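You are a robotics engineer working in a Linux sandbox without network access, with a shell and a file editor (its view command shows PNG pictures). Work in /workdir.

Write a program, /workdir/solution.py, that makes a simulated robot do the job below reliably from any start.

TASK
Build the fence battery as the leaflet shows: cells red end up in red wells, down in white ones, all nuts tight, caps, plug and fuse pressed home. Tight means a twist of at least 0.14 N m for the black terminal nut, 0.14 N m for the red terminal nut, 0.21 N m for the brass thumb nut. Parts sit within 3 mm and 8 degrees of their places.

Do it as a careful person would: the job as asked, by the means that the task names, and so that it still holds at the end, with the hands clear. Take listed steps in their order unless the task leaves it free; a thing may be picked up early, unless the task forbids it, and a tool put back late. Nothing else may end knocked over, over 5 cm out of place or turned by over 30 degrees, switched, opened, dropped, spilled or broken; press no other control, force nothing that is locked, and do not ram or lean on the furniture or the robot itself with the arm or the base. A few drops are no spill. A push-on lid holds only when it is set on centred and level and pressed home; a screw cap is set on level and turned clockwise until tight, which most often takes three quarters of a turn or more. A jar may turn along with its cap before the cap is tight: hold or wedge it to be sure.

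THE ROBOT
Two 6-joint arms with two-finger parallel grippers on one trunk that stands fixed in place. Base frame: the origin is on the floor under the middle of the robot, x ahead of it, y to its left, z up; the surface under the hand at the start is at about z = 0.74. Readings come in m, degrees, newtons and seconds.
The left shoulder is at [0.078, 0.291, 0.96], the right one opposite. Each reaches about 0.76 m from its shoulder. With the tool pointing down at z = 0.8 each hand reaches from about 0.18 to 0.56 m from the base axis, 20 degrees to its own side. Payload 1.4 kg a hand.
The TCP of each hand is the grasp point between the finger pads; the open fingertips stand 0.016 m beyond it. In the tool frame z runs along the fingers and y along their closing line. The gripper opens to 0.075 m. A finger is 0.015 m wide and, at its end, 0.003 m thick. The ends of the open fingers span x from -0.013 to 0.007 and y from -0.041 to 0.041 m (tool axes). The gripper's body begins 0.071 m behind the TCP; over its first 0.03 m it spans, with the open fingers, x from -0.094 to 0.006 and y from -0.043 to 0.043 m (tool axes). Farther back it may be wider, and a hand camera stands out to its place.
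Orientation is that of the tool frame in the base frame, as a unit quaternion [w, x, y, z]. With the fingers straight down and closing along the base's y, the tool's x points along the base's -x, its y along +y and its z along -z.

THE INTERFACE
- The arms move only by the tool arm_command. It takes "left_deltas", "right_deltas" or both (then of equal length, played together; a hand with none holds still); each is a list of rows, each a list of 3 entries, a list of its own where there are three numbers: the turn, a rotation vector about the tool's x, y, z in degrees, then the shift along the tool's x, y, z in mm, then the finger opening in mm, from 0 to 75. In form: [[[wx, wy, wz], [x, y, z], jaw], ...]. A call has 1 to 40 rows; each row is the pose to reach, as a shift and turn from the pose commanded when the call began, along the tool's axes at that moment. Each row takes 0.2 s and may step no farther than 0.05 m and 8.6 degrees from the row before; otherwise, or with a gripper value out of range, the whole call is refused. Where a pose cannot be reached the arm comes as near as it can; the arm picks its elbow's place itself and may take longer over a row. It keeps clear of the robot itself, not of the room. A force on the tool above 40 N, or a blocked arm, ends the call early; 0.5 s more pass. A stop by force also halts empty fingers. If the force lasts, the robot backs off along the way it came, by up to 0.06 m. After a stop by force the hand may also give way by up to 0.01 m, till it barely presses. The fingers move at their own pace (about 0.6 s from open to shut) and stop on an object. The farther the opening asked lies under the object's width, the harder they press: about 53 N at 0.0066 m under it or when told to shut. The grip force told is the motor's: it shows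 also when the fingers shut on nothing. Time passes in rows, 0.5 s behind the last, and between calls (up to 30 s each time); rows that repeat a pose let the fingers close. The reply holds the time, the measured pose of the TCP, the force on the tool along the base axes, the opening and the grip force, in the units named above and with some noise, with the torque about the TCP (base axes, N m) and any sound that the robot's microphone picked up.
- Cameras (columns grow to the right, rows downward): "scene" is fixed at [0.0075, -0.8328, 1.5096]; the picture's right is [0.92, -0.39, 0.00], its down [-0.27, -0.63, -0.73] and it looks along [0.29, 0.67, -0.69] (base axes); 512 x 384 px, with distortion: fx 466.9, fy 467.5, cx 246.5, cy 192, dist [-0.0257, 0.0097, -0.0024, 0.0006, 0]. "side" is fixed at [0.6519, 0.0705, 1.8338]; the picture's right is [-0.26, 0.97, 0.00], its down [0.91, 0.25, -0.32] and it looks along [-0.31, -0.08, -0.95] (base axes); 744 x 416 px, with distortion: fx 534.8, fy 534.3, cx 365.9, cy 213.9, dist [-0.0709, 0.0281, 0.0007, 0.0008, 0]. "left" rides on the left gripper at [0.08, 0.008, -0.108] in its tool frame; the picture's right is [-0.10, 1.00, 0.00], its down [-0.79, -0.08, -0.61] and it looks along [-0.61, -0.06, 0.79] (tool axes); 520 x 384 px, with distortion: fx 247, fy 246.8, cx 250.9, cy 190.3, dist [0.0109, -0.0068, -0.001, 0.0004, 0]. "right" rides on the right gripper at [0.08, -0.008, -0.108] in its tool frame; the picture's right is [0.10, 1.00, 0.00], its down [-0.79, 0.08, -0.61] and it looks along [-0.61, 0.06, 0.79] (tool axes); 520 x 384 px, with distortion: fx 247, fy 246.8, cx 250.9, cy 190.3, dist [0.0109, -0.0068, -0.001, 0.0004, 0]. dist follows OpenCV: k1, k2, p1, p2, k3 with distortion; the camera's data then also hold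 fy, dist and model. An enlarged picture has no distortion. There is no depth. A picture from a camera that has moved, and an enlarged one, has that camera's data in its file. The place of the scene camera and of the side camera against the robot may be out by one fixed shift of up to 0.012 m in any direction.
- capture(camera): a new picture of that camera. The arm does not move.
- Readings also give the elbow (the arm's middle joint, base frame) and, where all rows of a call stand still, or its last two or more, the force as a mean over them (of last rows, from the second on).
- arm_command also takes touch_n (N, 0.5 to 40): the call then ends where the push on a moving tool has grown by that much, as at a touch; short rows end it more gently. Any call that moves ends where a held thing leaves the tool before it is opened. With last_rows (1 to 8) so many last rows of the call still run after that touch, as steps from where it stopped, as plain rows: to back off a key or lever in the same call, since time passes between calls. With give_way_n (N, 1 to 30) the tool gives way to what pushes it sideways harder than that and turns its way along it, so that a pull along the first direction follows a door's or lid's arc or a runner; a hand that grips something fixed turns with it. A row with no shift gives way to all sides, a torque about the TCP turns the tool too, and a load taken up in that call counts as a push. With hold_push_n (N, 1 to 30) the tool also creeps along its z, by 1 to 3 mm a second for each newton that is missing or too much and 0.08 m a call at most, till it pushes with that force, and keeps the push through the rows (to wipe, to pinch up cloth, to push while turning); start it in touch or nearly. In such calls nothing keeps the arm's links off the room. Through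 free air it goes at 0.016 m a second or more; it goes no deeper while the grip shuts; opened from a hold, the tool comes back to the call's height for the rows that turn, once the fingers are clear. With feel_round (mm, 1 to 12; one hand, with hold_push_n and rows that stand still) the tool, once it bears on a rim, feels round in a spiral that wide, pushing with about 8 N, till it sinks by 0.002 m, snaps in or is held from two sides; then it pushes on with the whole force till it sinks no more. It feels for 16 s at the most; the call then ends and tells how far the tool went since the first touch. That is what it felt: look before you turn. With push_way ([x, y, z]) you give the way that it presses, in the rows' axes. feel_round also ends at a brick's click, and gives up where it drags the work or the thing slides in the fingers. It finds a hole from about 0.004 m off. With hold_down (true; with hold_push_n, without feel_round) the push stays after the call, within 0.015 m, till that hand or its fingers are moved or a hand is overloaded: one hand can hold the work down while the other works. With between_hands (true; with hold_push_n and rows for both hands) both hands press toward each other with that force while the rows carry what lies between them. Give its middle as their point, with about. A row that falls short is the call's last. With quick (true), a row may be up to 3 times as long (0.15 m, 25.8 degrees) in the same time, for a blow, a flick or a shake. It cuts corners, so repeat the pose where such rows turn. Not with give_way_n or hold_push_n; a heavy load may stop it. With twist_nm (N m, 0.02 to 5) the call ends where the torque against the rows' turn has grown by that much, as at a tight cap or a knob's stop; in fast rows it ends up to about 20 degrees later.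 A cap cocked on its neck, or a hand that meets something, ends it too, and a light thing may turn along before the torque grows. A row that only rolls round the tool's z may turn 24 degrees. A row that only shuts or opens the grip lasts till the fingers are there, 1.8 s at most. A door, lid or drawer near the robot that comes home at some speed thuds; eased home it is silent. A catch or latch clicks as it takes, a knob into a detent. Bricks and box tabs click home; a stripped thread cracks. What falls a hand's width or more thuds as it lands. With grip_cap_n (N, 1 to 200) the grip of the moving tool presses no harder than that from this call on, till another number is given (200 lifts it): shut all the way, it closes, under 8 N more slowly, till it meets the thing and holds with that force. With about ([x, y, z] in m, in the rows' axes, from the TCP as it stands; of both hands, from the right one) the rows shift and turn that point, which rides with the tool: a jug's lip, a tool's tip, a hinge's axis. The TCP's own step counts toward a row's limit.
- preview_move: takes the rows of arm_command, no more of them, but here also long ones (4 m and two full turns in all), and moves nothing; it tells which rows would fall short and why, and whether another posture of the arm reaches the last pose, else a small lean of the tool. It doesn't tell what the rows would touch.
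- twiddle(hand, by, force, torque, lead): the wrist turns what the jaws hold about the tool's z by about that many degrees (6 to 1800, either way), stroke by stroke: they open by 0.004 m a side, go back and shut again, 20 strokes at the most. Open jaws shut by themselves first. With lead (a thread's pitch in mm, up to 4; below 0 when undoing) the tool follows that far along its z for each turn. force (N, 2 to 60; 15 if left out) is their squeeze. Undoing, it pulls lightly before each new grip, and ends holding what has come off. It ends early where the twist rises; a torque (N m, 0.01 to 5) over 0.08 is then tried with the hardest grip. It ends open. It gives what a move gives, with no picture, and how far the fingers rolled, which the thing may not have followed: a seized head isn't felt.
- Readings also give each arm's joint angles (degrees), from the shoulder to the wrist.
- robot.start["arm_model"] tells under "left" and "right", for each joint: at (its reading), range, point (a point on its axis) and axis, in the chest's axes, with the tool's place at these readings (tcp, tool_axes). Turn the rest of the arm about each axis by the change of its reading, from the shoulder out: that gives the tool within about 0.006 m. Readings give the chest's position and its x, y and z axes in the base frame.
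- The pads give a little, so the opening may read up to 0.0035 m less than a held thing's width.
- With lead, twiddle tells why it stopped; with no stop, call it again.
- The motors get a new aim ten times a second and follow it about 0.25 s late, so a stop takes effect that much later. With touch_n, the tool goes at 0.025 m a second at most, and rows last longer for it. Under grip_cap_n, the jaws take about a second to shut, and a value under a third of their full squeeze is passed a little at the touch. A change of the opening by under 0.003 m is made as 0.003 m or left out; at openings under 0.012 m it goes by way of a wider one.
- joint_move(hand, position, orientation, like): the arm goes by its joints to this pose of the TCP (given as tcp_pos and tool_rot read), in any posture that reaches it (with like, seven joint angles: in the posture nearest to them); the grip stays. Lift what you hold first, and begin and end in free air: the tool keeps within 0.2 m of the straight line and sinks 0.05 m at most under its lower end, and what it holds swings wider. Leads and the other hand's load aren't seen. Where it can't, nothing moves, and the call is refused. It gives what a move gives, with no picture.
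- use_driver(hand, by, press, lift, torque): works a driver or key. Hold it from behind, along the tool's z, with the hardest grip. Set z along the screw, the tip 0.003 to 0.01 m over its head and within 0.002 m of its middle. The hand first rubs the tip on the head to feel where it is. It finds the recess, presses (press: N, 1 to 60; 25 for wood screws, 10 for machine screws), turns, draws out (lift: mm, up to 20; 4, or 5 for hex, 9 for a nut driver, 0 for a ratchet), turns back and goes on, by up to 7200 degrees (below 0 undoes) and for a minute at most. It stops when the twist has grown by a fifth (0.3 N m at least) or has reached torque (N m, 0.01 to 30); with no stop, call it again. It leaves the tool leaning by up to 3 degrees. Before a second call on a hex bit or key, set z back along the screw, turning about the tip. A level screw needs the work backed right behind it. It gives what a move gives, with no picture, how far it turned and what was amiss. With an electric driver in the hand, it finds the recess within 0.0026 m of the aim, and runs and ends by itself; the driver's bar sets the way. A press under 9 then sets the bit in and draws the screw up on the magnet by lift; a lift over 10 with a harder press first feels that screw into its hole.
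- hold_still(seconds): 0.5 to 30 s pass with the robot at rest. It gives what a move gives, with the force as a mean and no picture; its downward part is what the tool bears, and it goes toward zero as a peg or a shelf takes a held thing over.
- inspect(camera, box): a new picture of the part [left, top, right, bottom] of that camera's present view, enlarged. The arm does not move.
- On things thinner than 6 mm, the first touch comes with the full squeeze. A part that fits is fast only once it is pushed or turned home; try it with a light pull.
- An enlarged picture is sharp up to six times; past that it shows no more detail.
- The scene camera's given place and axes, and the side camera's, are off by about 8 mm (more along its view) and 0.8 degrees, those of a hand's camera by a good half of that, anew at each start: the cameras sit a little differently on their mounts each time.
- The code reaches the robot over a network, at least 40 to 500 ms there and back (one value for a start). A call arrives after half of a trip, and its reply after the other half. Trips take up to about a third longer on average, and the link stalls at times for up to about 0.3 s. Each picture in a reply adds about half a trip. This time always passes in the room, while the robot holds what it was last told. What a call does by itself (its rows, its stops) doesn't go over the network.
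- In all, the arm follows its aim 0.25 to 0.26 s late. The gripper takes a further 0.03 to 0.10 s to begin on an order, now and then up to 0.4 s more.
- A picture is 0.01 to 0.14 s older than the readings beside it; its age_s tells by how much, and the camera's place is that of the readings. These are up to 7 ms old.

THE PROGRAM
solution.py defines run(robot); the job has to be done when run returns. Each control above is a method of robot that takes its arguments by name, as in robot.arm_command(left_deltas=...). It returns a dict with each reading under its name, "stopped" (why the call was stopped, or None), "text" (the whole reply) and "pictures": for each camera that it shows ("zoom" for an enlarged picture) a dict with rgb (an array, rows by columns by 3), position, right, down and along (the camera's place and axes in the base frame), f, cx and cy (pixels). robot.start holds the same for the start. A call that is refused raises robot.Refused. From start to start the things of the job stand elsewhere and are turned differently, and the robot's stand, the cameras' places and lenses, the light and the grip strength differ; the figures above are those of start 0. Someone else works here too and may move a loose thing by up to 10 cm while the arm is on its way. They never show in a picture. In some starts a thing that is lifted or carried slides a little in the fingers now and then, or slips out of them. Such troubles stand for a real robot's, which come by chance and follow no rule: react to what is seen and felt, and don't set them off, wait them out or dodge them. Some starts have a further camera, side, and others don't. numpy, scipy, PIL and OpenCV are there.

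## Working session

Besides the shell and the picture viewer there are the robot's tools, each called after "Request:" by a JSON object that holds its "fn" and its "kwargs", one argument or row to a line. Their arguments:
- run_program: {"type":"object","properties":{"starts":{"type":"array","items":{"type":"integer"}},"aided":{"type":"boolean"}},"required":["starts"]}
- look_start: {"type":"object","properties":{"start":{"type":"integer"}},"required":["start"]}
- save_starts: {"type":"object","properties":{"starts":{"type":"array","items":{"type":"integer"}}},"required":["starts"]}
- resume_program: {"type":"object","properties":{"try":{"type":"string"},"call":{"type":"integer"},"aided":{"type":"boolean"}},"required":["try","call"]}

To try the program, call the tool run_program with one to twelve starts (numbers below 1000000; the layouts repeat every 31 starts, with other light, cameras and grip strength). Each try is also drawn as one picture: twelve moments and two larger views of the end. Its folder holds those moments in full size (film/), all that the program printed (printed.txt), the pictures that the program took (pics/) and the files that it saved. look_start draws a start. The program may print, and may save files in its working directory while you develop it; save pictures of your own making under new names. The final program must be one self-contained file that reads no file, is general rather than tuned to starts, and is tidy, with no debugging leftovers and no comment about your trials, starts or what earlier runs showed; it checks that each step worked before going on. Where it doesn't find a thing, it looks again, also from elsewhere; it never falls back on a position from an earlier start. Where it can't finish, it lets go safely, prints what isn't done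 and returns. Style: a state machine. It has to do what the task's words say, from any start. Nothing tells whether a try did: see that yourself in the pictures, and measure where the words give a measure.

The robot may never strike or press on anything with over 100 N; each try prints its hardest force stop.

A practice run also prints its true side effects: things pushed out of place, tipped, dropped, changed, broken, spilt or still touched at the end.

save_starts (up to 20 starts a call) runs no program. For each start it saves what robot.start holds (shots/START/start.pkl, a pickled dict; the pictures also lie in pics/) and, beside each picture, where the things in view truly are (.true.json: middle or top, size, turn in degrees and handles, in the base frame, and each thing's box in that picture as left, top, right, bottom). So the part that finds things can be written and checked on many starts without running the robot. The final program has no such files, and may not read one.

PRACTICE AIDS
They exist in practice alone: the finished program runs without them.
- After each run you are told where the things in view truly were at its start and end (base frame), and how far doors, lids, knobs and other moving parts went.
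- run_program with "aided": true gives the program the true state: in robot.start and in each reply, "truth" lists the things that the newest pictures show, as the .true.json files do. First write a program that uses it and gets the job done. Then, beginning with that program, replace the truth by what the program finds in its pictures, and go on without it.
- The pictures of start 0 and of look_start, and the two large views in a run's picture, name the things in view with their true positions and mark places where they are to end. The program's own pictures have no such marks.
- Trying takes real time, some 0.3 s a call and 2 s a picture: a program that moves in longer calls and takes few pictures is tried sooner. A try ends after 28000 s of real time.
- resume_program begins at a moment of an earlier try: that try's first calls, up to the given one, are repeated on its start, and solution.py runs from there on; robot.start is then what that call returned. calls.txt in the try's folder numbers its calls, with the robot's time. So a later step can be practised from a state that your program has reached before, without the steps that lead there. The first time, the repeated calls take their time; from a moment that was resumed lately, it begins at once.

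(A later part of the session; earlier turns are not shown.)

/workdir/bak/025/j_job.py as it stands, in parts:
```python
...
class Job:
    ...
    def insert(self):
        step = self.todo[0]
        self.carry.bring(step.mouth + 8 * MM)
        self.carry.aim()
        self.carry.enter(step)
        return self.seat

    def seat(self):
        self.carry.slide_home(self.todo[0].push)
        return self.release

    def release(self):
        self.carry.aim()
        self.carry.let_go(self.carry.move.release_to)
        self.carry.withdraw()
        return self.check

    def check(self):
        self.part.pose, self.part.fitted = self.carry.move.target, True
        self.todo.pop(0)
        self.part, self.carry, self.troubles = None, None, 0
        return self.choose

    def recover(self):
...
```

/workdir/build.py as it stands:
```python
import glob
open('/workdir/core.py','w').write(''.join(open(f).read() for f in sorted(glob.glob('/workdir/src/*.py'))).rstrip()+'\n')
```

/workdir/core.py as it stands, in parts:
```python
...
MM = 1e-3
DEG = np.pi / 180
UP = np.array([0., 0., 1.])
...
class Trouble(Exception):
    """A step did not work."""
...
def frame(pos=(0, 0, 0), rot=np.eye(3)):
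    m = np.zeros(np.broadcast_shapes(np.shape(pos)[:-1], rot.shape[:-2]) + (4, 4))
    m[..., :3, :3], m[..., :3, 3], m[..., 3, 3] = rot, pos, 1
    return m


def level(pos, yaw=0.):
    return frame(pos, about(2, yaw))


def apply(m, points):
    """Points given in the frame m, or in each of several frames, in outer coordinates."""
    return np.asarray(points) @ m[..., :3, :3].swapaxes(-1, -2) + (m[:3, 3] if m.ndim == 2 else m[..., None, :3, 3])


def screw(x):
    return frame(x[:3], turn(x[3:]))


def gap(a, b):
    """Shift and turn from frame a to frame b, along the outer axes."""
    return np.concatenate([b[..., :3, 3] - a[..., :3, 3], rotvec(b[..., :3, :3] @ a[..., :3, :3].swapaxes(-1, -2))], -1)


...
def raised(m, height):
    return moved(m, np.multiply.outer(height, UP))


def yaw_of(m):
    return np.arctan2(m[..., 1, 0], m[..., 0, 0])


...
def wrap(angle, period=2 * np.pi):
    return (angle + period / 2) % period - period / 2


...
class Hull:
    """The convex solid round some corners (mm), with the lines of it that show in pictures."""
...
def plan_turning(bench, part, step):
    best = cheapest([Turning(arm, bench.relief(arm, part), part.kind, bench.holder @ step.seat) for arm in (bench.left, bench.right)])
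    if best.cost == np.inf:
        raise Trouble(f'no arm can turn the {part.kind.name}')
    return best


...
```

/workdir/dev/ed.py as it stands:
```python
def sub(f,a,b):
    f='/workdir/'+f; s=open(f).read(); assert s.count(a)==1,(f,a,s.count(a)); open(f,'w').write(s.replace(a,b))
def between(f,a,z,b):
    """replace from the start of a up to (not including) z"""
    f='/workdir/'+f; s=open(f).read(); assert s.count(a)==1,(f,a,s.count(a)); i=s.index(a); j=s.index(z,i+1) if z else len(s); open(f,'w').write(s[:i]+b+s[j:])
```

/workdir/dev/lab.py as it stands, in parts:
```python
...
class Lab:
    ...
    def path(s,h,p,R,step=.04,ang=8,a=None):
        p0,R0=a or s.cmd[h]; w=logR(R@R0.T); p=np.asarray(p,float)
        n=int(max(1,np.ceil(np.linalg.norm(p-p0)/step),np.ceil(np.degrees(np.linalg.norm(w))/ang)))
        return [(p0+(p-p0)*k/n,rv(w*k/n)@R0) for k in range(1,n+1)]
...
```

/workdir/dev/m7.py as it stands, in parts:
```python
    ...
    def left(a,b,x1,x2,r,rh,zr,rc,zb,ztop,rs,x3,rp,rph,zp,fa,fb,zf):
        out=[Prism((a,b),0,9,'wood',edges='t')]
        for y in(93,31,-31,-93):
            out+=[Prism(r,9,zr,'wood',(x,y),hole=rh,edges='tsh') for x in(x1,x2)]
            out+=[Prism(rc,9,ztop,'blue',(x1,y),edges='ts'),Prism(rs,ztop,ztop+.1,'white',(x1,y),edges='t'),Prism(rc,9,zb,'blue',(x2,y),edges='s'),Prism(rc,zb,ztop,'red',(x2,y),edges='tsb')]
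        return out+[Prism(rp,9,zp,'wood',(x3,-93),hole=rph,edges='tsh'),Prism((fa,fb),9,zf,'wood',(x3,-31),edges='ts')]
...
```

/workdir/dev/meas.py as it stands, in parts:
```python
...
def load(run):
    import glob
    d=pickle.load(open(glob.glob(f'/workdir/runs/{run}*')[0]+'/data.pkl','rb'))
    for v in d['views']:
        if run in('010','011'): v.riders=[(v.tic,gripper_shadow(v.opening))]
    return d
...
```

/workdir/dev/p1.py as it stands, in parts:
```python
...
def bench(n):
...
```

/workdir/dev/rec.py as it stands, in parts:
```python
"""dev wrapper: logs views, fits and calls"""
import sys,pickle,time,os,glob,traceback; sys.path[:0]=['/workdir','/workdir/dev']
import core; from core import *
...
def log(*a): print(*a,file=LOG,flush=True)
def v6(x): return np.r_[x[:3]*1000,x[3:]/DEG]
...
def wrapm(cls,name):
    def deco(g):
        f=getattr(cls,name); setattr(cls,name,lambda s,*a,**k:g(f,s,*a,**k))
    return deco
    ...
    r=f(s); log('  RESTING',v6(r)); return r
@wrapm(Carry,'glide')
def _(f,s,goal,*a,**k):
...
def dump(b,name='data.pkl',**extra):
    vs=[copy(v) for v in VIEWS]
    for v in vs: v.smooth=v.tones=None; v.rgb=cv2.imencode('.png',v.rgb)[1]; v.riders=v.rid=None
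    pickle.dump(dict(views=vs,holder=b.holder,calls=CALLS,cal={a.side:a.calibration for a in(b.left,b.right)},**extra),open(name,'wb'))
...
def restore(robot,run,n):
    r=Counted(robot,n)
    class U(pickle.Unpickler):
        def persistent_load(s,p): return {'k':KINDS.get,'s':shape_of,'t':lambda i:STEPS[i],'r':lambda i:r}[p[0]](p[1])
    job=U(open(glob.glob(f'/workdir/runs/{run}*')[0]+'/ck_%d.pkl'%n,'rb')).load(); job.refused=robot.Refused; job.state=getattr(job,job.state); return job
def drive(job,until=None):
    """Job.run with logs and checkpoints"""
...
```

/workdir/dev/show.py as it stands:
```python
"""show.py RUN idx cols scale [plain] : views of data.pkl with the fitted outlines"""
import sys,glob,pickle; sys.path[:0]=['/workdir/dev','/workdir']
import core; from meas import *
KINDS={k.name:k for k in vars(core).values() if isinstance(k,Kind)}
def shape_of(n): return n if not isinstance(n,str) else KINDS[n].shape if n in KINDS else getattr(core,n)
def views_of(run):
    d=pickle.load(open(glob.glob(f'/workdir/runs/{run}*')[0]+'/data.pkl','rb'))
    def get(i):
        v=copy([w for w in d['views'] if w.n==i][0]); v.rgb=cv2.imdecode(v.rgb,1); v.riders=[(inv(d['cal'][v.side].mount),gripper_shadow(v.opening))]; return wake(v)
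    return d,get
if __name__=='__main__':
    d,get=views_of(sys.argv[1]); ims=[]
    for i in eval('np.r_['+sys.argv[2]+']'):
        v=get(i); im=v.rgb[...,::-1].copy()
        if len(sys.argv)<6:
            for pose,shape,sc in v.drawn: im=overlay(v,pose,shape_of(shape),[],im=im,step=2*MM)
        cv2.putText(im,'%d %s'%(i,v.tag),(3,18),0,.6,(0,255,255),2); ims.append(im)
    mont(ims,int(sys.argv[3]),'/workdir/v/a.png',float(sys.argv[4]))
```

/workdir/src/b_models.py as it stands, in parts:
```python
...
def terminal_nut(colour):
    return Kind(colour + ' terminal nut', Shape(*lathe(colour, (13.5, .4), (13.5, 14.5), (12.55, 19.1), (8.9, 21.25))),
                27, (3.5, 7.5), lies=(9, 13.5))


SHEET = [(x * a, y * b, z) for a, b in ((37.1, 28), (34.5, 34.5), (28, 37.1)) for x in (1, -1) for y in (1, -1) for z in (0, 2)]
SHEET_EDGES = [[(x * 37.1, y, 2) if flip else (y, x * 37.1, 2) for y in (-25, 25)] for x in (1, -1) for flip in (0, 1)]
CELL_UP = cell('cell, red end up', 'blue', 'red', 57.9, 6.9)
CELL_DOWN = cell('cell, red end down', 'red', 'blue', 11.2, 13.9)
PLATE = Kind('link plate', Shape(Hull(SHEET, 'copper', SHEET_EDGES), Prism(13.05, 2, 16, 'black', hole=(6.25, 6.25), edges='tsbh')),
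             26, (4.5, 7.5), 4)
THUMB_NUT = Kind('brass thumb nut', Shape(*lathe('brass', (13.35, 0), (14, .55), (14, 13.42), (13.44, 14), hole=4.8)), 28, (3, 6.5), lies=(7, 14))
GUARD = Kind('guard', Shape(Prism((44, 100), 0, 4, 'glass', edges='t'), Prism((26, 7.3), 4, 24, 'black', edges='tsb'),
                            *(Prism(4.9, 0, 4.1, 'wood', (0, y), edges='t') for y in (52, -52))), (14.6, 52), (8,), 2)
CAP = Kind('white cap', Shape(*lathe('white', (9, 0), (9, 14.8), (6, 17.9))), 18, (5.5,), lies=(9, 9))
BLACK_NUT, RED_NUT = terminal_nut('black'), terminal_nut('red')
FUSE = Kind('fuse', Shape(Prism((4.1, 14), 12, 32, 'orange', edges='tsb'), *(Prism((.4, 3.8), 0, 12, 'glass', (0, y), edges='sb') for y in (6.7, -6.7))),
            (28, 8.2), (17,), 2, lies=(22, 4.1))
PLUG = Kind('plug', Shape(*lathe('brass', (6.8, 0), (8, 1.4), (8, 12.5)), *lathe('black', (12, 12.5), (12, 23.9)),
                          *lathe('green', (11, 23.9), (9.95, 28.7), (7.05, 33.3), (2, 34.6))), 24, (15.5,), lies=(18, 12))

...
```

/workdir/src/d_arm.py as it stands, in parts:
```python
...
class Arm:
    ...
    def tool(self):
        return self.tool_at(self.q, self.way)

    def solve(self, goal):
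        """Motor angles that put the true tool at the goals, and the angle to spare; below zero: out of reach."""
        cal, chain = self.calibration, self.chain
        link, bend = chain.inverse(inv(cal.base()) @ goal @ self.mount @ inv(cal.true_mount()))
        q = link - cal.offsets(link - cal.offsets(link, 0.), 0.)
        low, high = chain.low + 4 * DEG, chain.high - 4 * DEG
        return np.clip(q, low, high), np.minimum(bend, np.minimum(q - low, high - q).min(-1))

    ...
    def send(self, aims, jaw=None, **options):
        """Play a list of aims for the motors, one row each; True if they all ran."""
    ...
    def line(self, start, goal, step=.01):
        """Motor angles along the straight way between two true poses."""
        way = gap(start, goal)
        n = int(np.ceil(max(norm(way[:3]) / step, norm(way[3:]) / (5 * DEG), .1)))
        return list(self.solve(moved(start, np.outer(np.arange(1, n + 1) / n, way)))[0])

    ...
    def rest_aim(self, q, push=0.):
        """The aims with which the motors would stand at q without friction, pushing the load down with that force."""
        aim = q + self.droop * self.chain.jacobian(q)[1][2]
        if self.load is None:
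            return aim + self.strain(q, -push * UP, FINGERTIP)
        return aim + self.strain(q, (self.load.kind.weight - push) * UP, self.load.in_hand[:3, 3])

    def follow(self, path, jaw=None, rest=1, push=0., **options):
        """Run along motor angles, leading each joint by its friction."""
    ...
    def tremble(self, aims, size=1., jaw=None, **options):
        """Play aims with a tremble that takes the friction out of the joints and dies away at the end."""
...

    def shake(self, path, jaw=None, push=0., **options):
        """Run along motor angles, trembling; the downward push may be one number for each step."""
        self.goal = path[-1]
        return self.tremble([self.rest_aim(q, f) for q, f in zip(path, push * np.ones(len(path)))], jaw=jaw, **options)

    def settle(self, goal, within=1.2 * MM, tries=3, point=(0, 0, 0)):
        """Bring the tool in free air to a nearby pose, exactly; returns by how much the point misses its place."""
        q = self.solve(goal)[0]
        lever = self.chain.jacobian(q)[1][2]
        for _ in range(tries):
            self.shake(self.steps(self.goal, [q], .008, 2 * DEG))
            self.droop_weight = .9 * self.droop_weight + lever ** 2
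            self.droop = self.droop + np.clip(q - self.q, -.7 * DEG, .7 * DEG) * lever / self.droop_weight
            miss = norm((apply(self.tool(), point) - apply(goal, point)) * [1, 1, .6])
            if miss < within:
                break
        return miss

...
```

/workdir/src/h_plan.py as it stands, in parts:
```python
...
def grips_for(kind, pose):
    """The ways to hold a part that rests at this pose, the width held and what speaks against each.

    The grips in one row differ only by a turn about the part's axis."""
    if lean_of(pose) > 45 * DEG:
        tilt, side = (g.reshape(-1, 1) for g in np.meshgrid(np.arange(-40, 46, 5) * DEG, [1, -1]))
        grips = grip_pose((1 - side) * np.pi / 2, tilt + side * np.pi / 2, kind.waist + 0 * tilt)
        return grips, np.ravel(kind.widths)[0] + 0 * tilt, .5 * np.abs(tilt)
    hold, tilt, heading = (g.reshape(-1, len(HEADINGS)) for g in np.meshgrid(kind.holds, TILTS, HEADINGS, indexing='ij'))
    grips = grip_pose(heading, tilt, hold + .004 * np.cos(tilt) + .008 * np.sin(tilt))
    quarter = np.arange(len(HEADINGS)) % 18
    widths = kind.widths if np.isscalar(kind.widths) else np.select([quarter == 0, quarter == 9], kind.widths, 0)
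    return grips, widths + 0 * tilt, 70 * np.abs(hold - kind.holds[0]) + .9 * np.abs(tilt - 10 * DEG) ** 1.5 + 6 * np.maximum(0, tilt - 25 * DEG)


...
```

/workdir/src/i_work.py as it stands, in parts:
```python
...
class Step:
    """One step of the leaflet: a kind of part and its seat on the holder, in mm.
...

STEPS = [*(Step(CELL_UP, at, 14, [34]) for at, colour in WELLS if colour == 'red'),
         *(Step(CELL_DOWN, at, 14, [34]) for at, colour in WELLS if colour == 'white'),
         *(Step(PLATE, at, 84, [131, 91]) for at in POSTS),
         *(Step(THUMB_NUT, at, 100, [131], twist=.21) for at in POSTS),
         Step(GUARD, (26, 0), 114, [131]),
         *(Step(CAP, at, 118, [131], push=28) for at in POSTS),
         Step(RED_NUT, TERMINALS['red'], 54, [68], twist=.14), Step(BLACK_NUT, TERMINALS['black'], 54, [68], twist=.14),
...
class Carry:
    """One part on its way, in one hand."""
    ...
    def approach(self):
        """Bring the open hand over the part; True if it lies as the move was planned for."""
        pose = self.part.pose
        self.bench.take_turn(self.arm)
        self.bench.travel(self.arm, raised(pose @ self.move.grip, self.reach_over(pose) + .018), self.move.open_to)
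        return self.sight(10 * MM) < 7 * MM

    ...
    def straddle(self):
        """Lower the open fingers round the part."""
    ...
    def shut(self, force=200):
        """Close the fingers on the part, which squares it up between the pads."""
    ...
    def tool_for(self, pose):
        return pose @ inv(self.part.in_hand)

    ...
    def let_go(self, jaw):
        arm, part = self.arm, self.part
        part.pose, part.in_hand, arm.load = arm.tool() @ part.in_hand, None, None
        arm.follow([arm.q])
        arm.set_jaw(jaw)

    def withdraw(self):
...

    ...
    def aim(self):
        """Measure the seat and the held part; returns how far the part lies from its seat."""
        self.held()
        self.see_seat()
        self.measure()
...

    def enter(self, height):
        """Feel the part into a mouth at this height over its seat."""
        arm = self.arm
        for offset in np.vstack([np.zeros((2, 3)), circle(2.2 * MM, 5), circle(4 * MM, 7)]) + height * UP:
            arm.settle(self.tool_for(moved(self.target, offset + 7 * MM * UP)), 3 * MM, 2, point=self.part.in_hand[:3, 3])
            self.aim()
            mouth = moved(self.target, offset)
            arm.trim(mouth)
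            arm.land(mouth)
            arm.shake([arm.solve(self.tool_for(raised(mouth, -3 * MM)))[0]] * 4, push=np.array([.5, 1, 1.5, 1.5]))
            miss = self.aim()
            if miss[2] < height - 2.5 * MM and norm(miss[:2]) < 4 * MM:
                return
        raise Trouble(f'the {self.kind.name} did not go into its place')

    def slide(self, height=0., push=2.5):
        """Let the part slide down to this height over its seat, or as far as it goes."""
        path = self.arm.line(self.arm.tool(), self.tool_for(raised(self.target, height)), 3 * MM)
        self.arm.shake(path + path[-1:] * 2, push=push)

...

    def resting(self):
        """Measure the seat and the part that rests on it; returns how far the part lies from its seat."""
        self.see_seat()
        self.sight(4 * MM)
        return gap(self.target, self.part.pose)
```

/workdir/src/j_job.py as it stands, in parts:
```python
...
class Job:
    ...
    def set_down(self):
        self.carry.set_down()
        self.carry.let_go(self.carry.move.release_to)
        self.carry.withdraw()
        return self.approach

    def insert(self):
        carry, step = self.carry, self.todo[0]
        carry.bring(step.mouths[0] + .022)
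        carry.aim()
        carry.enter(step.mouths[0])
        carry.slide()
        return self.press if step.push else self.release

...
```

```bash
cd /workdir && cat > /tmp/e7.py <<'EOF'
import sys; sys.path[:0]=['/workdir/dev']
from ed import *
between('src/b_models.py',"SHEET = [","\nCELL_UP",'''CORNER = [(37.25, 28, 0), (36.5, 31.6, 0), (34.5, 34.5, 0), (31.6, 36.5, 0), (28, 37.25, 0)]
SHEET = np.array([np.vstack(apply(level(z * UP, np.arange(4) * np.pi / 2), CORNER)) for z in (0, 2)])
SHEET_EDGES = np.stack([SHEET, np.roll(SHEET, 1, 1)], 2).reshape(-1, 2, 3)
''')
sub('src/b_models.py',"Hull(SHEET, 'copper'","Hull(np.vstack(SHEET), 'copper'")
sub('src/b_models.py',"26, (4.5, 7.5), 4)","26, (2.5, 4.5), 4, 1.2)")
sub('src/b_models.py',"28, (3, 6.5), lies=(7, 14))","28, (1.5, 4), weight=.6, lies=(7, 14))")
sub('src/b_models.py',"(14.6, 52), (8,), 2)","(14.6, 52), (6,), 2, 1.)")
sub('src/b_models.py',"18, (5.5,), lies","18, (2, 4), lies")
sub('src/b_models.py',"27, (3.5, 7.5), lies","27, (1.5, 5), lies")
sub('src/b_models.py',"(28, 8.2), (17,), 2","(28, 8.2), (15, 18), 2")
sub('src/b_models.py',"24, (15.5,), lies","24, (14, 16), lies")
sub('src/h_plan.py',".008 * np.sin(tilt)",".005 * np.sin(tilt)")
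between('src/d_arm.py',"    def shake(self","    def settle",'''    def shake(self, path, jaw=None, push=0.):
        """Run along motor angles, trembling; the downward push may be one number for each step.

        Friction counts in the force that stops the arm, so after a stop it goes on with less of a tremble."""
        aims, first = [self.rest_aim(q, f) for q, f in zip(path, push * np.ones(len(path)))], 0
        for size in 1, .7, .4:
            self.goal = path[-1]
            if self.tremble(aims[first:], size, jaw):
                return
            first = norm(np.array(path) - self.q, axis=1).argmin()
        raise Trouble(f'the {self.side} arm is blocked')

''')
sub('src/i_work.py',"offset + 7 * MM * UP","offset + 9 * MM * UP")
between('src/i_work.py',"    def slide(self","    def resting",'''    def swing(self, tool, angles):
        """Motor angles that turn the tool from this pose about the axis of the seat."""
        axis = frame(self.target[:3, 3])
        return list(self.arm.solve(axis @ level([0, 0, 0], angles) @ inv(axis) @ tool)[0])

    def slide(self, wiggle=0.):
        """Let the part slide down as far as it goes, turning it to and fro by that angle."""
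        seated = self.tool_for(self.target)
        turns = np.repeat([0, .5, 1, .5, 0, -.5, -1, -.5, 0] if wiggle else [0], 2) * wiggle
        self.arm.shake(self.arm.line(self.arm.tool(), seated, 3 * MM) + self.swing(seated, turns), push=2.5)

    def press(self, force):
        arm = self.arm
        arm.goal = arm.solve(self.tool_for(self.target))[0]
        arm.send([arm.rest_aim(arm.goal, f) for f in np.interp(range(16), [0, 8, 12, 15], [3, force, force, 2])])

''')
sub('src/i_work.py',"Step(CELL_UP, at, 14,","Step(CELL_UP, at, 15,")
sub('src/i_work.py',"Step(CELL_DOWN, at, 14,","Step(CELL_DOWN, at, 15,")
sub('src/i_work.py',"Step(PLATE, at, 84, [131, 91])","Step(PLATE, at, 85, [131])")
sub('src/i_work.py',"Step(THUMB_NUT, at, 100,","Step(THUMB_NUT, at, 101,")
sub('src/i_work.py',"(26, 0), 114,","(26, 0), 115,")
sub('src/i_work.py',"Step(CAP, at, 118,","Step(CAP, at, 119,")
between('src/j_job.py',"        carry.slide()\n","        self.carry.let_go(self.carry.move.release_to)\n        self.carry.withdraw()\n        return self.check",'''        return self.seat

    def seat(self):
        carry, step = self.carry, self.todo[0]
        for attempt in range(5):
            carry.slide(attempt * 1.5 * DEG)
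            if step.twist or step.push or carry.aim()[2] < 2.5 * MM:
                return self.press if step.push else self.release
        raise Trouble(f'the {step.kind.name} did not go home')

    def press(self):
        self.carry.aim()
        self.carry.press(self.todo[0].push)
        self.carry.aim()
        return self.release

    def release(self):
''')
sub('src/j_job.py',"        self.carry.withdraw()\n        return self.check\n","        self.carry.withdraw()\n        return self.screw if self.todo[0].twist else self.check\n\n    def screw(self):\n        return None\n")
EOF
python3 /tmp/e7.py; python3 build.py; python3 -c "import core"; grep "^== approach link" runs/026_start5/log.txt; cat > solution.py <<'EOF'
import sys; sys.path[:0]=['/workdir/dev']
from rec import *
def run(robot):
    drive(restore(robot,'026_start5',348),lambda j:j.state.__name__=='screw')
EOF
```

```text
== approach link plate call 348 t 732 cpu 62
```

Request:
{"fn": "resume_program", "kwargs": {
  "try": "026_start5",
  "call": 348
}}

```text
start 5: the program ran to its end; ended at 923 s after 83 calls; force stops 1, the hardest at 40 N; side effects: none; picture: runs/027_start5/film.png
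truly, at the start (base frame, m): cell holder middle [0.32, -0.181, 0.806], turned -81.0 degrees; lithium cell middle [0.493, 0.024, 0.784], turned -90.0 degrees; lithium cell middle [0.428, 0.024, 0.784], turned 90.0 degrees; lithium cell middle [0.493, 0.086, 0.784], turned -90.0 degrees; lithium cell middle [0.428, 0.086, 0.784], turned 90.0 degrees; lithium cell middle [0.493, 0.148, 0.784], turned -90.0 degrees; lithium cell middle [0.428, 0.148, 0.784], turned 90.0 degrees; lithium cell middle [0.493, 0.21, 0.784], turned -90.0 degrees; lithium cell middle [0.428, 0.21, 0.784], turned 90.0 degrees; copper link plate middle [0.393, -0.42, 0.757], turned -90.0 degrees; copper link plate middle [0.393, -0.54, 0.757], turned -90.0 degrees; clear terminal guard middle [0.488, -0.48, 0.769], turned -90.0 degrees; black terminal nut middle [0.343, 0.21, 0.759], turned -90.0 degrees; red terminal nut middle [0.343, 0.148, 0.759], turned -90.0 degrees; brass thumb nut middle [0.284, -0.39, 0.756], turned 13.0 degrees; white stud cap middle [0.275, -0.568, 0.758], turned -116.0 degrees
truly, at the end (base frame, m): cell holder middle [0.32, -0.181, 0.806], turned -81.0 degrees; lithium cell middle [0.358, -0.098, 0.791], turned -82.0 degrees; lithium cell middle [0.365, -0.145, 0.791], turned 8.0 degrees; lithium cell middle [0.374, -0.201, 0.791], turned -82.0 degrees; lithium cell middle [0.381, -0.248, 0.791], turned -3.0 degrees; lithium cell middle [0.311, -0.106, 0.791], turned -102.0 degrees; lithium cell middle [0.318, -0.152, 0.791], turned -12.0 degrees; lithium cell middle [0.326, -0.207, 0.791], turned -112.0 degrees; lithium cell middle [0.334, -0.255, 0.791], turned 86.0 degrees; copper link plate middle [0.338, -0.125, 0.834], turned 9.0 degrees; copper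 link plate middle [0.354, -0.228, 0.834], turned 9.0 degrees; clear terminal guard middle [0.487, -0.48, 0.769], turned -90.0 degrees; black terminal nut middle [0.343, 0.21, 0.759], turned -90.0 degrees; red terminal nut middle [0.343, 0.148, 0.759], turned -90.0 degrees; brass thumb nut middle [0.338, -0.125, 0.856], turned 62.0 degrees; white stud cap middle [0.274, -0.568, 0.758], turned -116.0 degrees
```

```bash
cd /workdir; cut -c1-130 runs/027_start5/log.txt | grep -v -E "^  holder"; python3 dev/show.py 027_start5 -6:0 3 .8 2>/dev/null; python3 - <<'EOF'
import pickle,sys; sys.path[:0]=['/workdir/dev','/workdir']
d=pickle.load(open('/workdir/runs/027_start5/data.pkl','rb')); print(len(d['views']))
EOF
```

```text
== approach link plate call 348 t 0 cpu 1
  plan link plate right final cost 1.0 tilt 20 open 46 rel 40 head -53>48 sweep 0 hold 4.9
  sight 0 0.50 (fit 0.53) [ 1.2  0.8  0.5 -0.5 -0.2  1.9]
== grasp link plate call 350 t 739 cpu 1
  glide [ 0.2 -1.3 -1.4 -0.4 -0.5 -0.2] F [-1.5  0.1  0.2]
  sight 1 0.50 (fit 0.50) [-0.3  0.1  0.   0.  -0.  -0. ]
  shut 25.8 52N [ 0.1 -0.1  0.1 -0.  -0.  -0. ]
  glide [-3.3  0.1 -5.3 -0.   0.5 -0.1] F [-0.2 -0.6 -2.1]
  inhand 2 0.57 0.57 n280 [-0.4 -0.1  1.4 -0.1 -1.  -0.4] y -0.1 open 25.8
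== insert link plate call 357 t 757 cpu 2
  inhand 4 0.56 0.56 n273 [-0.3  0.1  0.5  0.   0.1 -0. ] y -0.0 open 25.8
  AIM [-0.1 -0.5 63.8 -0.2  0.2 -0.1] F [-0.1 -0.1 -0.6]
  inhand 6 0.55 0.55 n274 [-0.2  0.   0.2 -0.1 -0.3  0.1] y 0.0 open 25.8
  AIM [-0.8  0.6 51.2  0.3  0.5 -0.5] F [ 0.5  0.  -1.9]
  inhand 8 0.51 0.51 n274 [ 0.   0.1  0.1 -0.   0.1  0.2] y 0.1 open 25.8
  AIM [-2.  -1.  35.3 -0.5  0.9 -0.6] F [-0.7  0.3 -2.6]
== seat link plate call 369 t 782 cpu 3
  inhand 10 0.52 0.52 n251 [ 0.6 -0.2 -1.2 -0.  -0.9 -0.6] y -0.1 open 25.8
  AIM [ 0.   0.3  0.1  0.6 -0.4  0.2] F [-0.6 -1.   1.9]
== release link plate call 372 t 789 cpu 3
  glide [-0.1  0.9 -3.6 -0.   0.3 -0.3] F [ 1.1  0.4 -0.5]
== check link plate call 375 t 797 cpu 3
  sight 12 0.49 (fit 0.58) [ 0.8 -1.6  1.3 -0.8  0.3  0.1]
  RESTING [ 0.1 -0.3  1.2 -0.1 -0.1  0.5]
== choose link plate call 377 t 797 cpu 4
== approach link plate call 377 t 797 cpu 4
  plan link plate right final cost 1.0 tilt 10 open 46 rel 40 head -71>28 sweep 0 hold 3.7
  sight 13 0.61 (fit 0.67) [ 2.1 -1.4  0.4 -0.5 -0.   0.4]
== grasp link plate call 379 t 806 cpu 4
  glide [-0.8 -2.7  0.5 -0.5 -0.3 -0.2] F [ 1.1 -0.1  0.5]
  sight 14 0.57 (fit 0.57) [-0.6 -0.9 -0.3  0.6 -0.1 -0.2]
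  shut 25.8 52N [ 0.  -0.3 -0.   0.  -0.1 -0. ]
  glide [-3.7 -0.5 -4.5  0.   0.4 -0.4] F [-0.5 -0.6 -2. ]
  inhand 15 0.67 0.67 n306 [-1.   0.1  0.  -0.4 -1.2 -0. ] y 0.1 open 25.8
== insert link plate call 386 t 823 cpu 5
  inhand 17 0.61 0.47 n255 [ 0.3 -0.1 -0.5  0.2 -0.8  0.1] y -0.0 open 25.8
  AIM [-3.   0.4 66.1  0.1 -0.5 -0.7] F [ 0.1 -0.1 -0.2]
  inhand 19 0.60 0.60 n286 [-0.2 -0.1  0.2  0.  -0.   0.1] y -0.1 open 25.8
  AIM [-0.3  0.9 51.1 -0.1  0.2 -0.2] F [ 0.2 -0.4 -1. ]
  inhand 21 0.57 0.55 n301 [ 0.2  0.  -0.3 -0.3  0.2 -0. ] y -0.0 open 25.8
  AIM [-1.5 -0.4 36.5  0.   1.1 -0.3] F [ 0.7 -0.1 -2.8]
== seat link plate call 397 t 845 cpu 6
  inhand 23 0.56 0.54 n265 [ 0.3 -0.  -0.6 -0.  -0.   0.2] y -0.0 open 25.8
  AIM [-0.3  0.3  1.8  0.4 -0.3 -0.6] F [-0.8  0.3  2.4]
== release link plate call 400 t 853 cpu 7
  glide [-0.5  0.6 -3.2 -0.   0.1 -0.2] F [ 0.8  0.1 -0.4]
== check link plate call 403 t 861 cpu 7
  sight 25 0.58 (fit 0.62) [-0.   0.7 -0.4 -0.3  0.2 -0.2]
  RESTING [-0.2  0.3  0.9  0.1  0.  -0.8]
== choose brass thumb nut call 405 t 861 cpu 7
== approach brass thumb nut call 405 t 861 cpu 7
  plan brass thumb nut right final cost 0.4 tilt 10 open 48 rel 42 head -20>28 sweep 0 hold 2.7
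  sight 26 0.67 (fit 0.70) [-0.3  0.4 -0.3 -0.1  0.1 -0. ]
== grasp brass thumb nut call 407 t 867 cpu 7
  glide [-2.5 -0.4 -1.7 -0.2  0.3 -0.3] F [-0.2  0.5  2.1]
  sight 27 0.69 (fit 0.71) [-0.2 -0.2  0.3  0.1  0.1 -0. ]
  shut 27.0 52N [-0.   0.1 -0.   0.   0.   0. ]
  glide [-1.3 -0.4 -2.2 -0.1 -0.  -0.4] F [-0.1  0.8  0. ]
  inhand 28 0.85 0.83 n87 [-0.2  0.   0.2 -0.   0.1  0. ] y 0.0 open 27.0
== insert brass thumb nut call 416 t 890 cpu 8
  inhand 30 0.52 0.66 n90 [ 0.7 -0.  -0.9  0.1  0.9 -0. ] y -0.0 open 27.0
  AIM [-1.8  6.2 49.5  0.5  1.1  0.2] F [0.3 0.5 0.6]
  inhand 32 0.78 0.77 n89 [-0.6  0.   0.7 -0.  -1.2  0. ] y -0.0 open 27.0
  AIM [ 2.   0.3 34.3  0.8 -0.8 -0.6] F [-0.4  0.2 -1.5]
  inhand 34 0.59 0.57 n95 [-0.5  0.   0.4  0.1 -3.1 -0. ] y 0.0 open 27.0
  AIM [ 1.   0.4 21.4  1.4 -2.3  0. ] F [ 0.2  0.7 -0.6]
== seat brass thumb nut call 427 t 910 cpu 8
== release brass thumb nut call 428 t 916 cpu 8
  glide [ 1.1  2.4 -1.9  0.3 -0.1 -0.2] F [-1.  -1.7 -0.4]
== screw brass thumb nut call 431 t 923 cpu 8
35
```

```bash
cd /workdir && cat >> src/i_work.py <<'EOF'

    # -- screwing

    def line_up(self):
        """With the open fingers round a nut on its stud, get ready for a stroke; returns the nut's height over its seat."""
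        height = self.resting()[2]
        self.part.pose = raised(self.target, height)
        if norm(gap(self.part.pose @ self.move.grip, self.arm.tool())[:3] * [1, 1, .8]) > 2.2 * MM:
            self.arm.settle(self.part.pose @ self.move.grip, 1.5 * MM, 2)
        return height

    def stroke(self, squeeze, twist, pace=7 * DEG):
        """Turn the nut clockwise by one sweep and go back; True if the twist ended the stroke."""
        arm, nut = self.arm, self.part.pose
        self.shut(squeeze)
        start = arm.tool()
        arm.follow(self.swing(start, -np.arange(pace, self.move.sweep + 1e-6, pace)), push=2., twist_nm=twist)
        stopped, turned = arm.reply['stopped'], (yaw_of(start) - yaw_of(arm.tool()) + .5) % (2 * np.pi) - .5
        self.let_go(self.move.open_to)
        self.part.pose = nut
        arm.shake(self.swing(nut @ self.move.grip, np.linspace(-turned, 0, 2 + int(abs(turned) / (10 * DEG)))))
        return bool(stopped)
EOF
cat > /tmp/e8.py <<'EOF'
import sys; sys.path[:0]=['/workdir/dev']
from ed import *
sub('src/j_job.py',"    def screw(self):\n        return None\n",'''    def screw(self):
        self.carry = Carry(self.bench, self.part, plan_turning(self.bench, self.part, self.todo[0]))
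        self.part.pose = level(self.part.pose[:3, 3], yaw_of(self.carry.target))
        self.carry.approach()
        self.carry.straddle()
        return self.turn

    def turn(self):
        self.carry.line_up()
        return None if self.carry.stroke(12, .15) else self.turn
''')
sub('dev/rec.py',"@wrapm(Carry,'glide')","""@wrapm(Carry,'let_go')
def _(f,s,*a):
    if hasattr(s.move,'sweep'): r=s.arm.reply; log('  stroke end',v6(gap(s.target,s.arm.tool()@s.part.in_hand)),'T',np.array(r[s.arm.side+'_ft_torque'])*100,'F',s.arm.force,'open %.1f'%s.arm.opening)
    f(s,*a)
@wrapm(Arm,'settle')
def _(f,s,goal,*a,**k):
    e=v6(gap(goal,s.tool())); n=len(CALLS); r=f(s,goal,*a,**k)
    if sys._getframe(2).f_code.co_name=='line_up': log('  settle',e[:3],'> %.1f'%(r*1000),len(CALLS)-n)
    return r
@wrapm(Carry,'glide')""")
EOF
python3 /tmp/e8.py; python3 build.py; python3 -c "import core"; cat > solution.py <<'EOF'
import sys; sys.path[:0]=['/workdir/dev']
from rec import *
def run(robot):
    drive(restore(robot,'027_start5',431),lambda j:j.bench.left.robot.n>431+300)
EOF
```

```text
(no output)
```

Request:
{"fn": "resume_program", "kwargs": {
  "try": "027_start5",
  "call": 431
}}

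```text
start 5: the program ran to its end; ended at 927 s after 2 calls; force stops 0; side effects: none; picture: runs/028_start5/film.png
truly, at the start (base frame, m): cell holder middle [0.32, -0.181, 0.806], turned -81.0 degrees; lithium cell middle [0.493, 0.024, 0.784], turned -90.0 degrees; lithium cell middle [0.428, 0.024, 0.784], turned 90.0 degrees; lithium cell middle [0.493, 0.086, 0.784], turned -90.0 degrees; lithium cell middle [0.428, 0.086, 0.784], turned 90.0 degrees; lithium cell middle [0.493, 0.148, 0.784], turned -90.0 degrees; lithium cell middle [0.428, 0.148, 0.784], turned 90.0 degrees; lithium cell middle [0.493, 0.21, 0.784], turned -90.0 degrees; lithium cell middle [0.428, 0.21, 0.784], turned 90.0 degrees; copper link plate middle [0.393, -0.42, 0.757], turned -90.0 degrees; copper link plate middle [0.393, -0.54, 0.757], turned -90.0 degrees; clear terminal guard middle [0.488, -0.48, 0.769], turned -90.0 degrees; black terminal nut middle [0.343, 0.21, 0.759], turned -90.0 degrees; red terminal nut middle [0.343, 0.148, 0.759], turned -90.0 degrees; brass thumb nut middle [0.284, -0.39, 0.756], turned 13.0 degrees; white stud cap middle [0.275, -0.568, 0.758], turned -116.0 degrees
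truly, at the end (base frame, m): cell holder middle [0.32, -0.181, 0.806], turned -81.0 degrees; lithium cell middle [0.358, -0.098, 0.791], turned -82.0 degrees; lithium cell middle [0.365, -0.145, 0.791], turned 8.0 degrees; lithium cell middle [0.374, -0.201, 0.791], turned -82.0 degrees; lithium cell middle [0.381, -0.248, 0.791], turned -3.0 degrees; lithium cell middle [0.311, -0.106, 0.791], turned -102.0 degrees; lithium cell middle [0.318, -0.152, 0.791], turned -12.0 degrees; lithium cell middle [0.326, -0.207, 0.791], turned -112.0 degrees; lithium cell middle [0.334, -0.255, 0.791], turned 86.0 degrees; copper link plate middle [0.338, -0.125, 0.834], turned 9.0 degrees; copper link plate middle [0.354, -0.228, 0.834], turned 9.0 degrees; clear terminal guard middle [0.487, -0.48, 0.769], turned -90.0 degrees; black terminal nut middle [0.343, 0.21, 0.759], turned -90.0 degrees; red terminal nut middle [0.343, 0.148, 0.759], turned -90.0 degrees; brass thumb nut middle [0.289, -0.406, 0.756], turned 17.0 degrees; white stud cap middle [0.274, -0.568, 0.758], turned -116.0 degrees
Trouble the brass thumb nut is not where it was seen
```

```bash
cd /workdir && wc -l runs/027_start5/calls.txt runs/028_start5/calls.txt; head -3 runs/027_start5/calls.txt | cut -c1-200; tail -3 runs/027_start5/calls.txt | cut -c1-200;  tail -4 runs/028_start5/calls.txt | cut -c1-200; cat runs/028_start5/log.txt; ls runs/028_start5 runs/028_start5/film
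```

```text
  431 runs/027_start5/calls.txt
  433 runs/028_start5/calls.txt
  864 total
1 0.9 s joint_move
2 3.4 s arm_command
3 7.2 s arm_command
429 917.7 s arm_command
430 919.3 s arm_command
431 923.1 s arm_command
430 916.9 s arm_command
431 920.8 s arm_command
432 926.0 s arm_command
433 926.4 s inspect
== screw brass thumb nut call 431 t 0 cpu 0
  plan brass thumb nut right turn cost 2.6 tilt 10 open 42 rel 0 head 168>128 sweep 190 hold 2.7
  sight 0 0.06 (fit 0.23) [-2.  -0.6  2.9 -0.  -0.1  0. ]
TROUBLE the brass thumb nut is not where it was seen
== recover brass thumb nut call 433 t 926 cpu 1
runs/028_start5:
calls.txt
ck_431.pkl
ck_433.pkl
data.pkl
film
film.png
log.txt
pics
printed.txt
solution.py

runs/028_start5/film:
00_732s.png
01_732s.png
02_773s.png
03_773s.png
04_817s.png
05_817s.png
06_861s.png
07_861s.png
08_908s.png
09_908s.png
10_927s.png
11_927s.png
```

View /workdir/runs/028_start5/film.png

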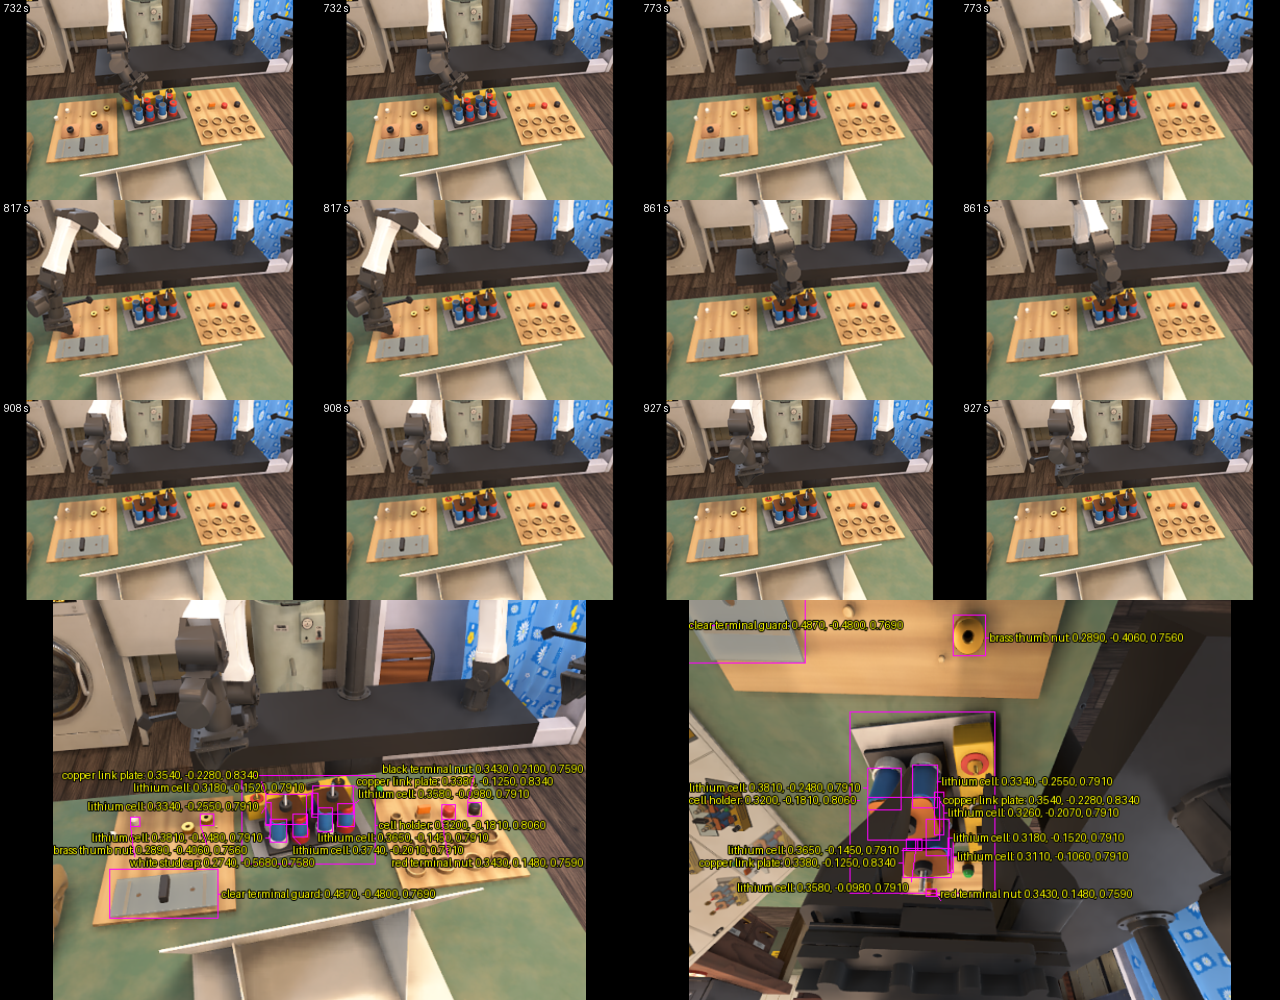

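```bash
cd /workdir && paste <(sed -n '349,431p' runs/027_start5/calls.txt) <(sed -n '349,431p' runs/028_start5/calls.txt) | awk '{printf "%s %s %.1f %s | ", $1,$2,$6-$2,substr($4,1,3)} NR%6==0{print ""}'
```

```text
349 739.3 0.0 arm | 350 739.6 0.0 ins | 351 743.3 0.0 arm | 352 746.4 0.0 arm | 353 750.3 0.0 arm | 354 750.6 0.0 ins | 
355 752.9 0.0 arm | 356 756.7 0.0 arm | 357 757.1 0.0 ins | 358 763.8 0.0 arm | 359 764.1 0.0 ins | 360 764.7 0.0 ins | 
361 768.4 0.0 arm | 362 768.7 0.0 ins | 363 769.4 0.0 ins | 364 773.1 0.0 arm | 365 776.4 0.0 arm | 366 778.5 0.0 arm | 
367 782.1 0.0 arm | 368 782.5 0.0 ins | 369 783.1 0.0 ins | 370 789.2 0.0 arm | 371 789.6 0.0 ins | 372 790.2 0.0 ins | 
373 792.1 0.0 arm | 374 793.7 0.0 arm | 375 797.4 0.0 arm | 376 797.7 0.0 ins | 377 798.3 0.0 ins | 378 806.0 0.0 arm | 
379 806.3 0.0 ins | 380 810.1 0.0 arm | 381 813.1 0.0 arm | 382 817.0 0.0 arm | 383 817.3 0.0 ins | 384 819.2 0.0 arm | 
385 823.3 0.0 arm | 386 823.6 0.0 ins | 387 830.3 0.0 arm | 388 830.6 0.0 ins | 389 831.3 0.0 ins | 390 835.1 0.0 arm | 
391 835.4 0.0 ins | 392 836.0 0.0 ins | 393 839.7 0.0 arm | 394 841.7 0.0 arm | 395 845.4 0.0 arm | 396 845.8 0.0 ins | 
397 846.4 0.0 ins | 398 852.7 0.0 arm | 399 853.1 0.0 ins | 400 853.8 0.0 ins | 401 855.5 0.0 arm | 402 857.1 0.0 arm | 
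403 860.7 0.0 arm | 404 861.1 0.0 ins | 405 861.7 0.0 ins | 406 867.2 0.0 arm | 407 867.6 0.0 ins | 408 871.1 0.0 arm | 
409 874.1 0.0 arm | 410 877.9 0.0 arm | 411 878.3 0.0 ins | 412 881.5 0.0 arm | 413 884.5 0.0 arm | 414 886.2 0.0 arm | 
415 890.0 0.0 arm | 416 890.4 0.0 ins | 417 895.7 -2.6 arm | 418 896.1 -2.6 ins | 419 896.7 -2.6 ins | 420 900.2 -2.6 arm | 
421 900.5 -2.5 ins | 422 901.2 -2.6 ins | 423 904.7 -2.6 arm | 424 906.7 -2.6 arm | 425 910.4 -2.6 arm | 426 910.8 -2.6 ins | 
427 911.3 -2.5 ins | 428 916.4 -2.5 arm | 429 917.7 -2.6 arm | 430 919.3 -2.4 arm | 431 923.1 -2.3 arm | 
```

```bash
cd /workdir && sed -i "s/'027_start5',431/'027_start5',428/" solution.py && ls runs/027_start5/ck_4*
```

```text
runs/027_start5/ck_400.pkl
runs/027_start5/ck_403.pkl
runs/027_start5/ck_405.pkl
runs/027_start5/ck_407.pkl
runs/027_start5/ck_416.pkl
runs/027_start5/ck_427.pkl
runs/027_start5/ck_428.pkl
runs/027_start5/ck_431.pkl
```

Request:
{"fn": "resume_program", "kwargs": {
  "try": "027_start5",
  "call": 428
}}

```text
start 5: the program ran to its end; ended at 1231 s after 111 calls; force stops 0; side effects: none; picture: runs/029_start5/film.png
truly, at the start (base frame, m): cell holder middle [0.32, -0.181, 0.806], turned -81.0 degrees; lithium cell middle [0.493, 0.024, 0.784], turned -90.0 degrees; lithium cell middle [0.428, 0.024, 0.784], turned 90.0 degrees; lithium cell middle [0.493, 0.086, 0.784], turned -90.0 degrees; lithium cell middle [0.428, 0.086, 0.784], turned 90.0 degrees; lithium cell middle [0.493, 0.148, 0.784], turned -90.0 degrees; lithium cell middle [0.428, 0.148, 0.784], turned 90.0 degrees; lithium cell middle [0.493, 0.21, 0.784], turned -90.0 degrees; lithium cell middle [0.428, 0.21, 0.784], turned 90.0 degrees; copper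 link plate middle [0.393, -0.42, 0.757], turned -90.0 degrees; copper link plate middle [0.393, -0.54, 0.757], turned -90.0 degrees; clear terminal guard middle [0.488, -0.48, 0.769], turned -90.0 degrees; black terminal nut middle [0.343, 0.21, 0.759], turned -90.0 degrees; red terminal nut middle [0.343, 0.148, 0.759], turned -90.0 degrees; brass thumb nut middle [0.284, -0.39, 0.756], turned 13.0 degrees; white stud cap middle [0.275, -0.568, 0.758], turned -116.0 degrees
truly, at the end (base frame, m): cell holder middle [0.32, -0.181, 0.806], turned -81.0 degrees; lithium cell middle [0.358, -0.098, 0.791], turned -82.0 degrees; lithium cell middle [0.365, -0.145, 0.791], turned 8.0 degrees; lithium cell middle [0.374, -0.201, 0.791], turned -82.0 degrees; lithium cell middle [0.381, -0.247, 0.791], turned -3.0 degrees; lithium cell middle [0.311, -0.106, 0.791], turned -102.0 degrees; lithium cell middle [0.318, -0.152, 0.791], turned -12.0 degrees; lithium cell middle [0.326, -0.207, 0.791], turned -112.0 degrees; lithium cell middle [0.334, -0.255, 0.791], turned 86.0 degrees; copper link plate middle [0.338, -0.125, 0.834], turned 9.0 degrees; copper link plate middle [0.354, -0.228, 0.834], turned 9.0 degrees; clear terminal guard middle [0.487, -0.48, 0.769], turned -90.0 degrees; black terminal nut middle [0.343, 0.21, 0.759], turned -90.0 degrees; red terminal nut middle [0.343, 0.148, 0.759], turned -90.0 degrees; brass thumb nut middle [0.338, -0.125, 0.849], turned 34.0 degrees; white stud cap middle [0.274, -0.568, 0.758], turned -116.0 degrees
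```

```bash
cd /workdir; cut -c1-150 runs/029_start5/log.txt | grep -v -E "^  (holder|sight|shut)|^== turn"
```

```text
== release brass thumb nut call 428 t 0 cpu 0
  glide [ 0.4  0.9 -3.4  0.2  0.1 -0.4] F [-0.7 -0.3  0.4]
== screw brass thumb nut call 431 t 923 cpu 0
  plan brass thumb nut right turn cost 2.6 tilt 10 open 42 rel 0 head 168>128 sweep 190 hold 2.7
  glide [ 1.5  2.3 -0.1  0.3 -0.1 -0.2] F [ 1.1 -0.4 -1.2]
  RESTING [ 0.5 -0.1  8.1 -0.2  0.1 -0.1]
  settle [ 2.2  2.2 -0.8] > 2.3 2
  stroke end [  0.3  -0.7   7.1  -0.5   0.7 171.3] T [2. 7. 7.] F [3.2 0.5 1.9] open 27.0
  RESTING [ 0.6 -0.8  7.9 -0.3  0.  -0. ]
  settle [ 2.3  0.3 -0.6] > 1.0 1
  stroke end [  0.8  -1.2   7.2  -0.1   1.2 171.1] T [8. 1. 7.] F [-2.4 -1.6 -0.3] open 26.7
  RESTING [ 0.4 -0.5  7.  -0.2  0.   0. ]
  settle [1.6 1.7 0.3] > 3.2 2
  stroke end [  0.5  -0.8   5.9  -0.7   0.6 171.4] T [-3.  3.  6.] F [2.8 2.2 1.7] open 27.3
  RESTING [ 0.5 -0.7  6.5 -0.3  0.   0. ]
  settle [ 1.9  1.4 -0.6] > 1.4 1
  stroke end [  0.7  -0.7   5.6  -0.1   1.1 171.3] T [4. 4. 7.] F [1.3 0.5 0.8] open 27.3
  RESTING [ 0.7 -0.8  6.1 -0.2  0.  -0. ]
  settle [ 1.6  1.9 -0.1] > 2.4 2
  stroke end [  0.2  -0.2   5.4  -0.5   0.7 171.5] T [4. 8. 8.] F [2.9 0.9 2.3] open 26.7
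  RESTING [ 0.4 -0.6  5.2 -0.2  0.   0. ]
  settle [2.  1.6 1.5] > 1.4 2
  stroke end [  0.2  -0.2   4.3  -0.2   1.  171.3] T [12.  1.  5.] F [2.8 0.6 1.4] open 27.0
  RESTING [ 0.7 -0.9  4.9 -0.2  0.  -0.2]
  settle [3.5 0.9 0.5] > 1.9 2
  stroke end [  1.   -1.2   4.2  -0.2   1.2 171.3] T [9. 2. 4.] F [ 1.6 -0.2  1.5] open 27.5
  RESTING [ 0.6 -0.6  4.  -0.3  0.1  0.2]
  settle [1.6 2.5 0.4] > 2.3 2
  stroke end [  0.3  -0.8   3.5  -0.1   1.  171.5] T [3. 4. 3.] F [1.8 1.2 3.2] open 27.0
  RESTING [ 0.3 -0.3  2.9 -0.2  0.1 -0.1]
  stroke end [  0.6  -0.7   2.1  -0.3   0.9 171.4] T [4. 7. 5.] F [ 0.3 -1.1 -0.1] open 26.7
  RESTING [ 0.5 -0.6  2.6 -0.2  0.  -0.1]
  settle [2.  1.1 1.6] > 2.3 2
  stroke end [  0.8  -1.3   1.8  -0.8   1.  171.2] T [0. 6. 3.] F [ 2.5 -0.6  0.1] open 27.3
  RESTING [ 0.4 -0.5  1.8 -0.2  0.   0.1]
  stroke end [  0.3  -0.8   0.8  -0.6   0.8 171.2] T [3. 8. 1.] F [3.  0.9 1.5] open 27.3
  RESTING [ 0.2 -0.3  1.  -0.2 -0.  -0. ]
    ! 536 1222.5 stopped in row 17 (right hand): the torque grew by the amount asked; the commanded pose is now the measured one ['stopped in row 17 (
  stroke end [   1.3    0.4    0.5    0.1   -0.6 -111.8] T [  5.   0. -15.] F [-0.2  0.4  0.8] open 27.0
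```

```bash
cd /workdir && ls runs/029_start5/ck_5*; cat > solution.py <<'EOF'
import sys; sys.path[:0]=['/workdir/dev']
from rec import *
def nut(robot):
    r=robot.capture(camera='right'); return [(round(t['centre'][2],4),t['yaw'],{k:v for k,v in t.items() if k not in('name','centre','yaw','size','box')}) for t in r['truth'] if 'brass' in t['name'] or 'holder' in t['name']]
def run(robot):
    job=restore(robot,'029_start5',CK); c=job.carry; arm=c.arm; robot=arm.robot
    try:
        c.line_up(); c.stroke(12,.15); log(nut(robot))
        for tw in(.15,.25,.35,.5,.7,1.,1.4,2.):
            c.line_up(); pose=c.part.pose; c.shut(); start=arm.tool()
            arm.follow(c.swing(start,-np.arange(1,39)*1*DEG),push=2.,twist_nm=tw)
            log('TW',tw,'tool turned %.1f'%(wrap(yaw_of(start)-yaw_of(arm.tool()))/DEG),arm.reply['text'].replace('\n',' | ')[:0],nut(robot))
            c.let_go(42); c.part.pose=pose; log('   after',nut(robot))
    finally: dump(job.bench)
EOF
sed -i "s/CK/$(ls runs/029_start5/ck_5* | tail -1 | grep -o '5[0-9][0-9]')/" solution.py; grep restore solution.py
```

```text
runs/029_start5/ck_500.pkl
runs/029_start5/ck_509.pkl
runs/029_start5/ck_516.pkl
runs/029_start5/ck_525.pkl
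runs/029_start5/ck_532.pkl
    job=restore(robot,'029_start5',532); c=job.carry; arm=c.arm; robot=arm.robot
```

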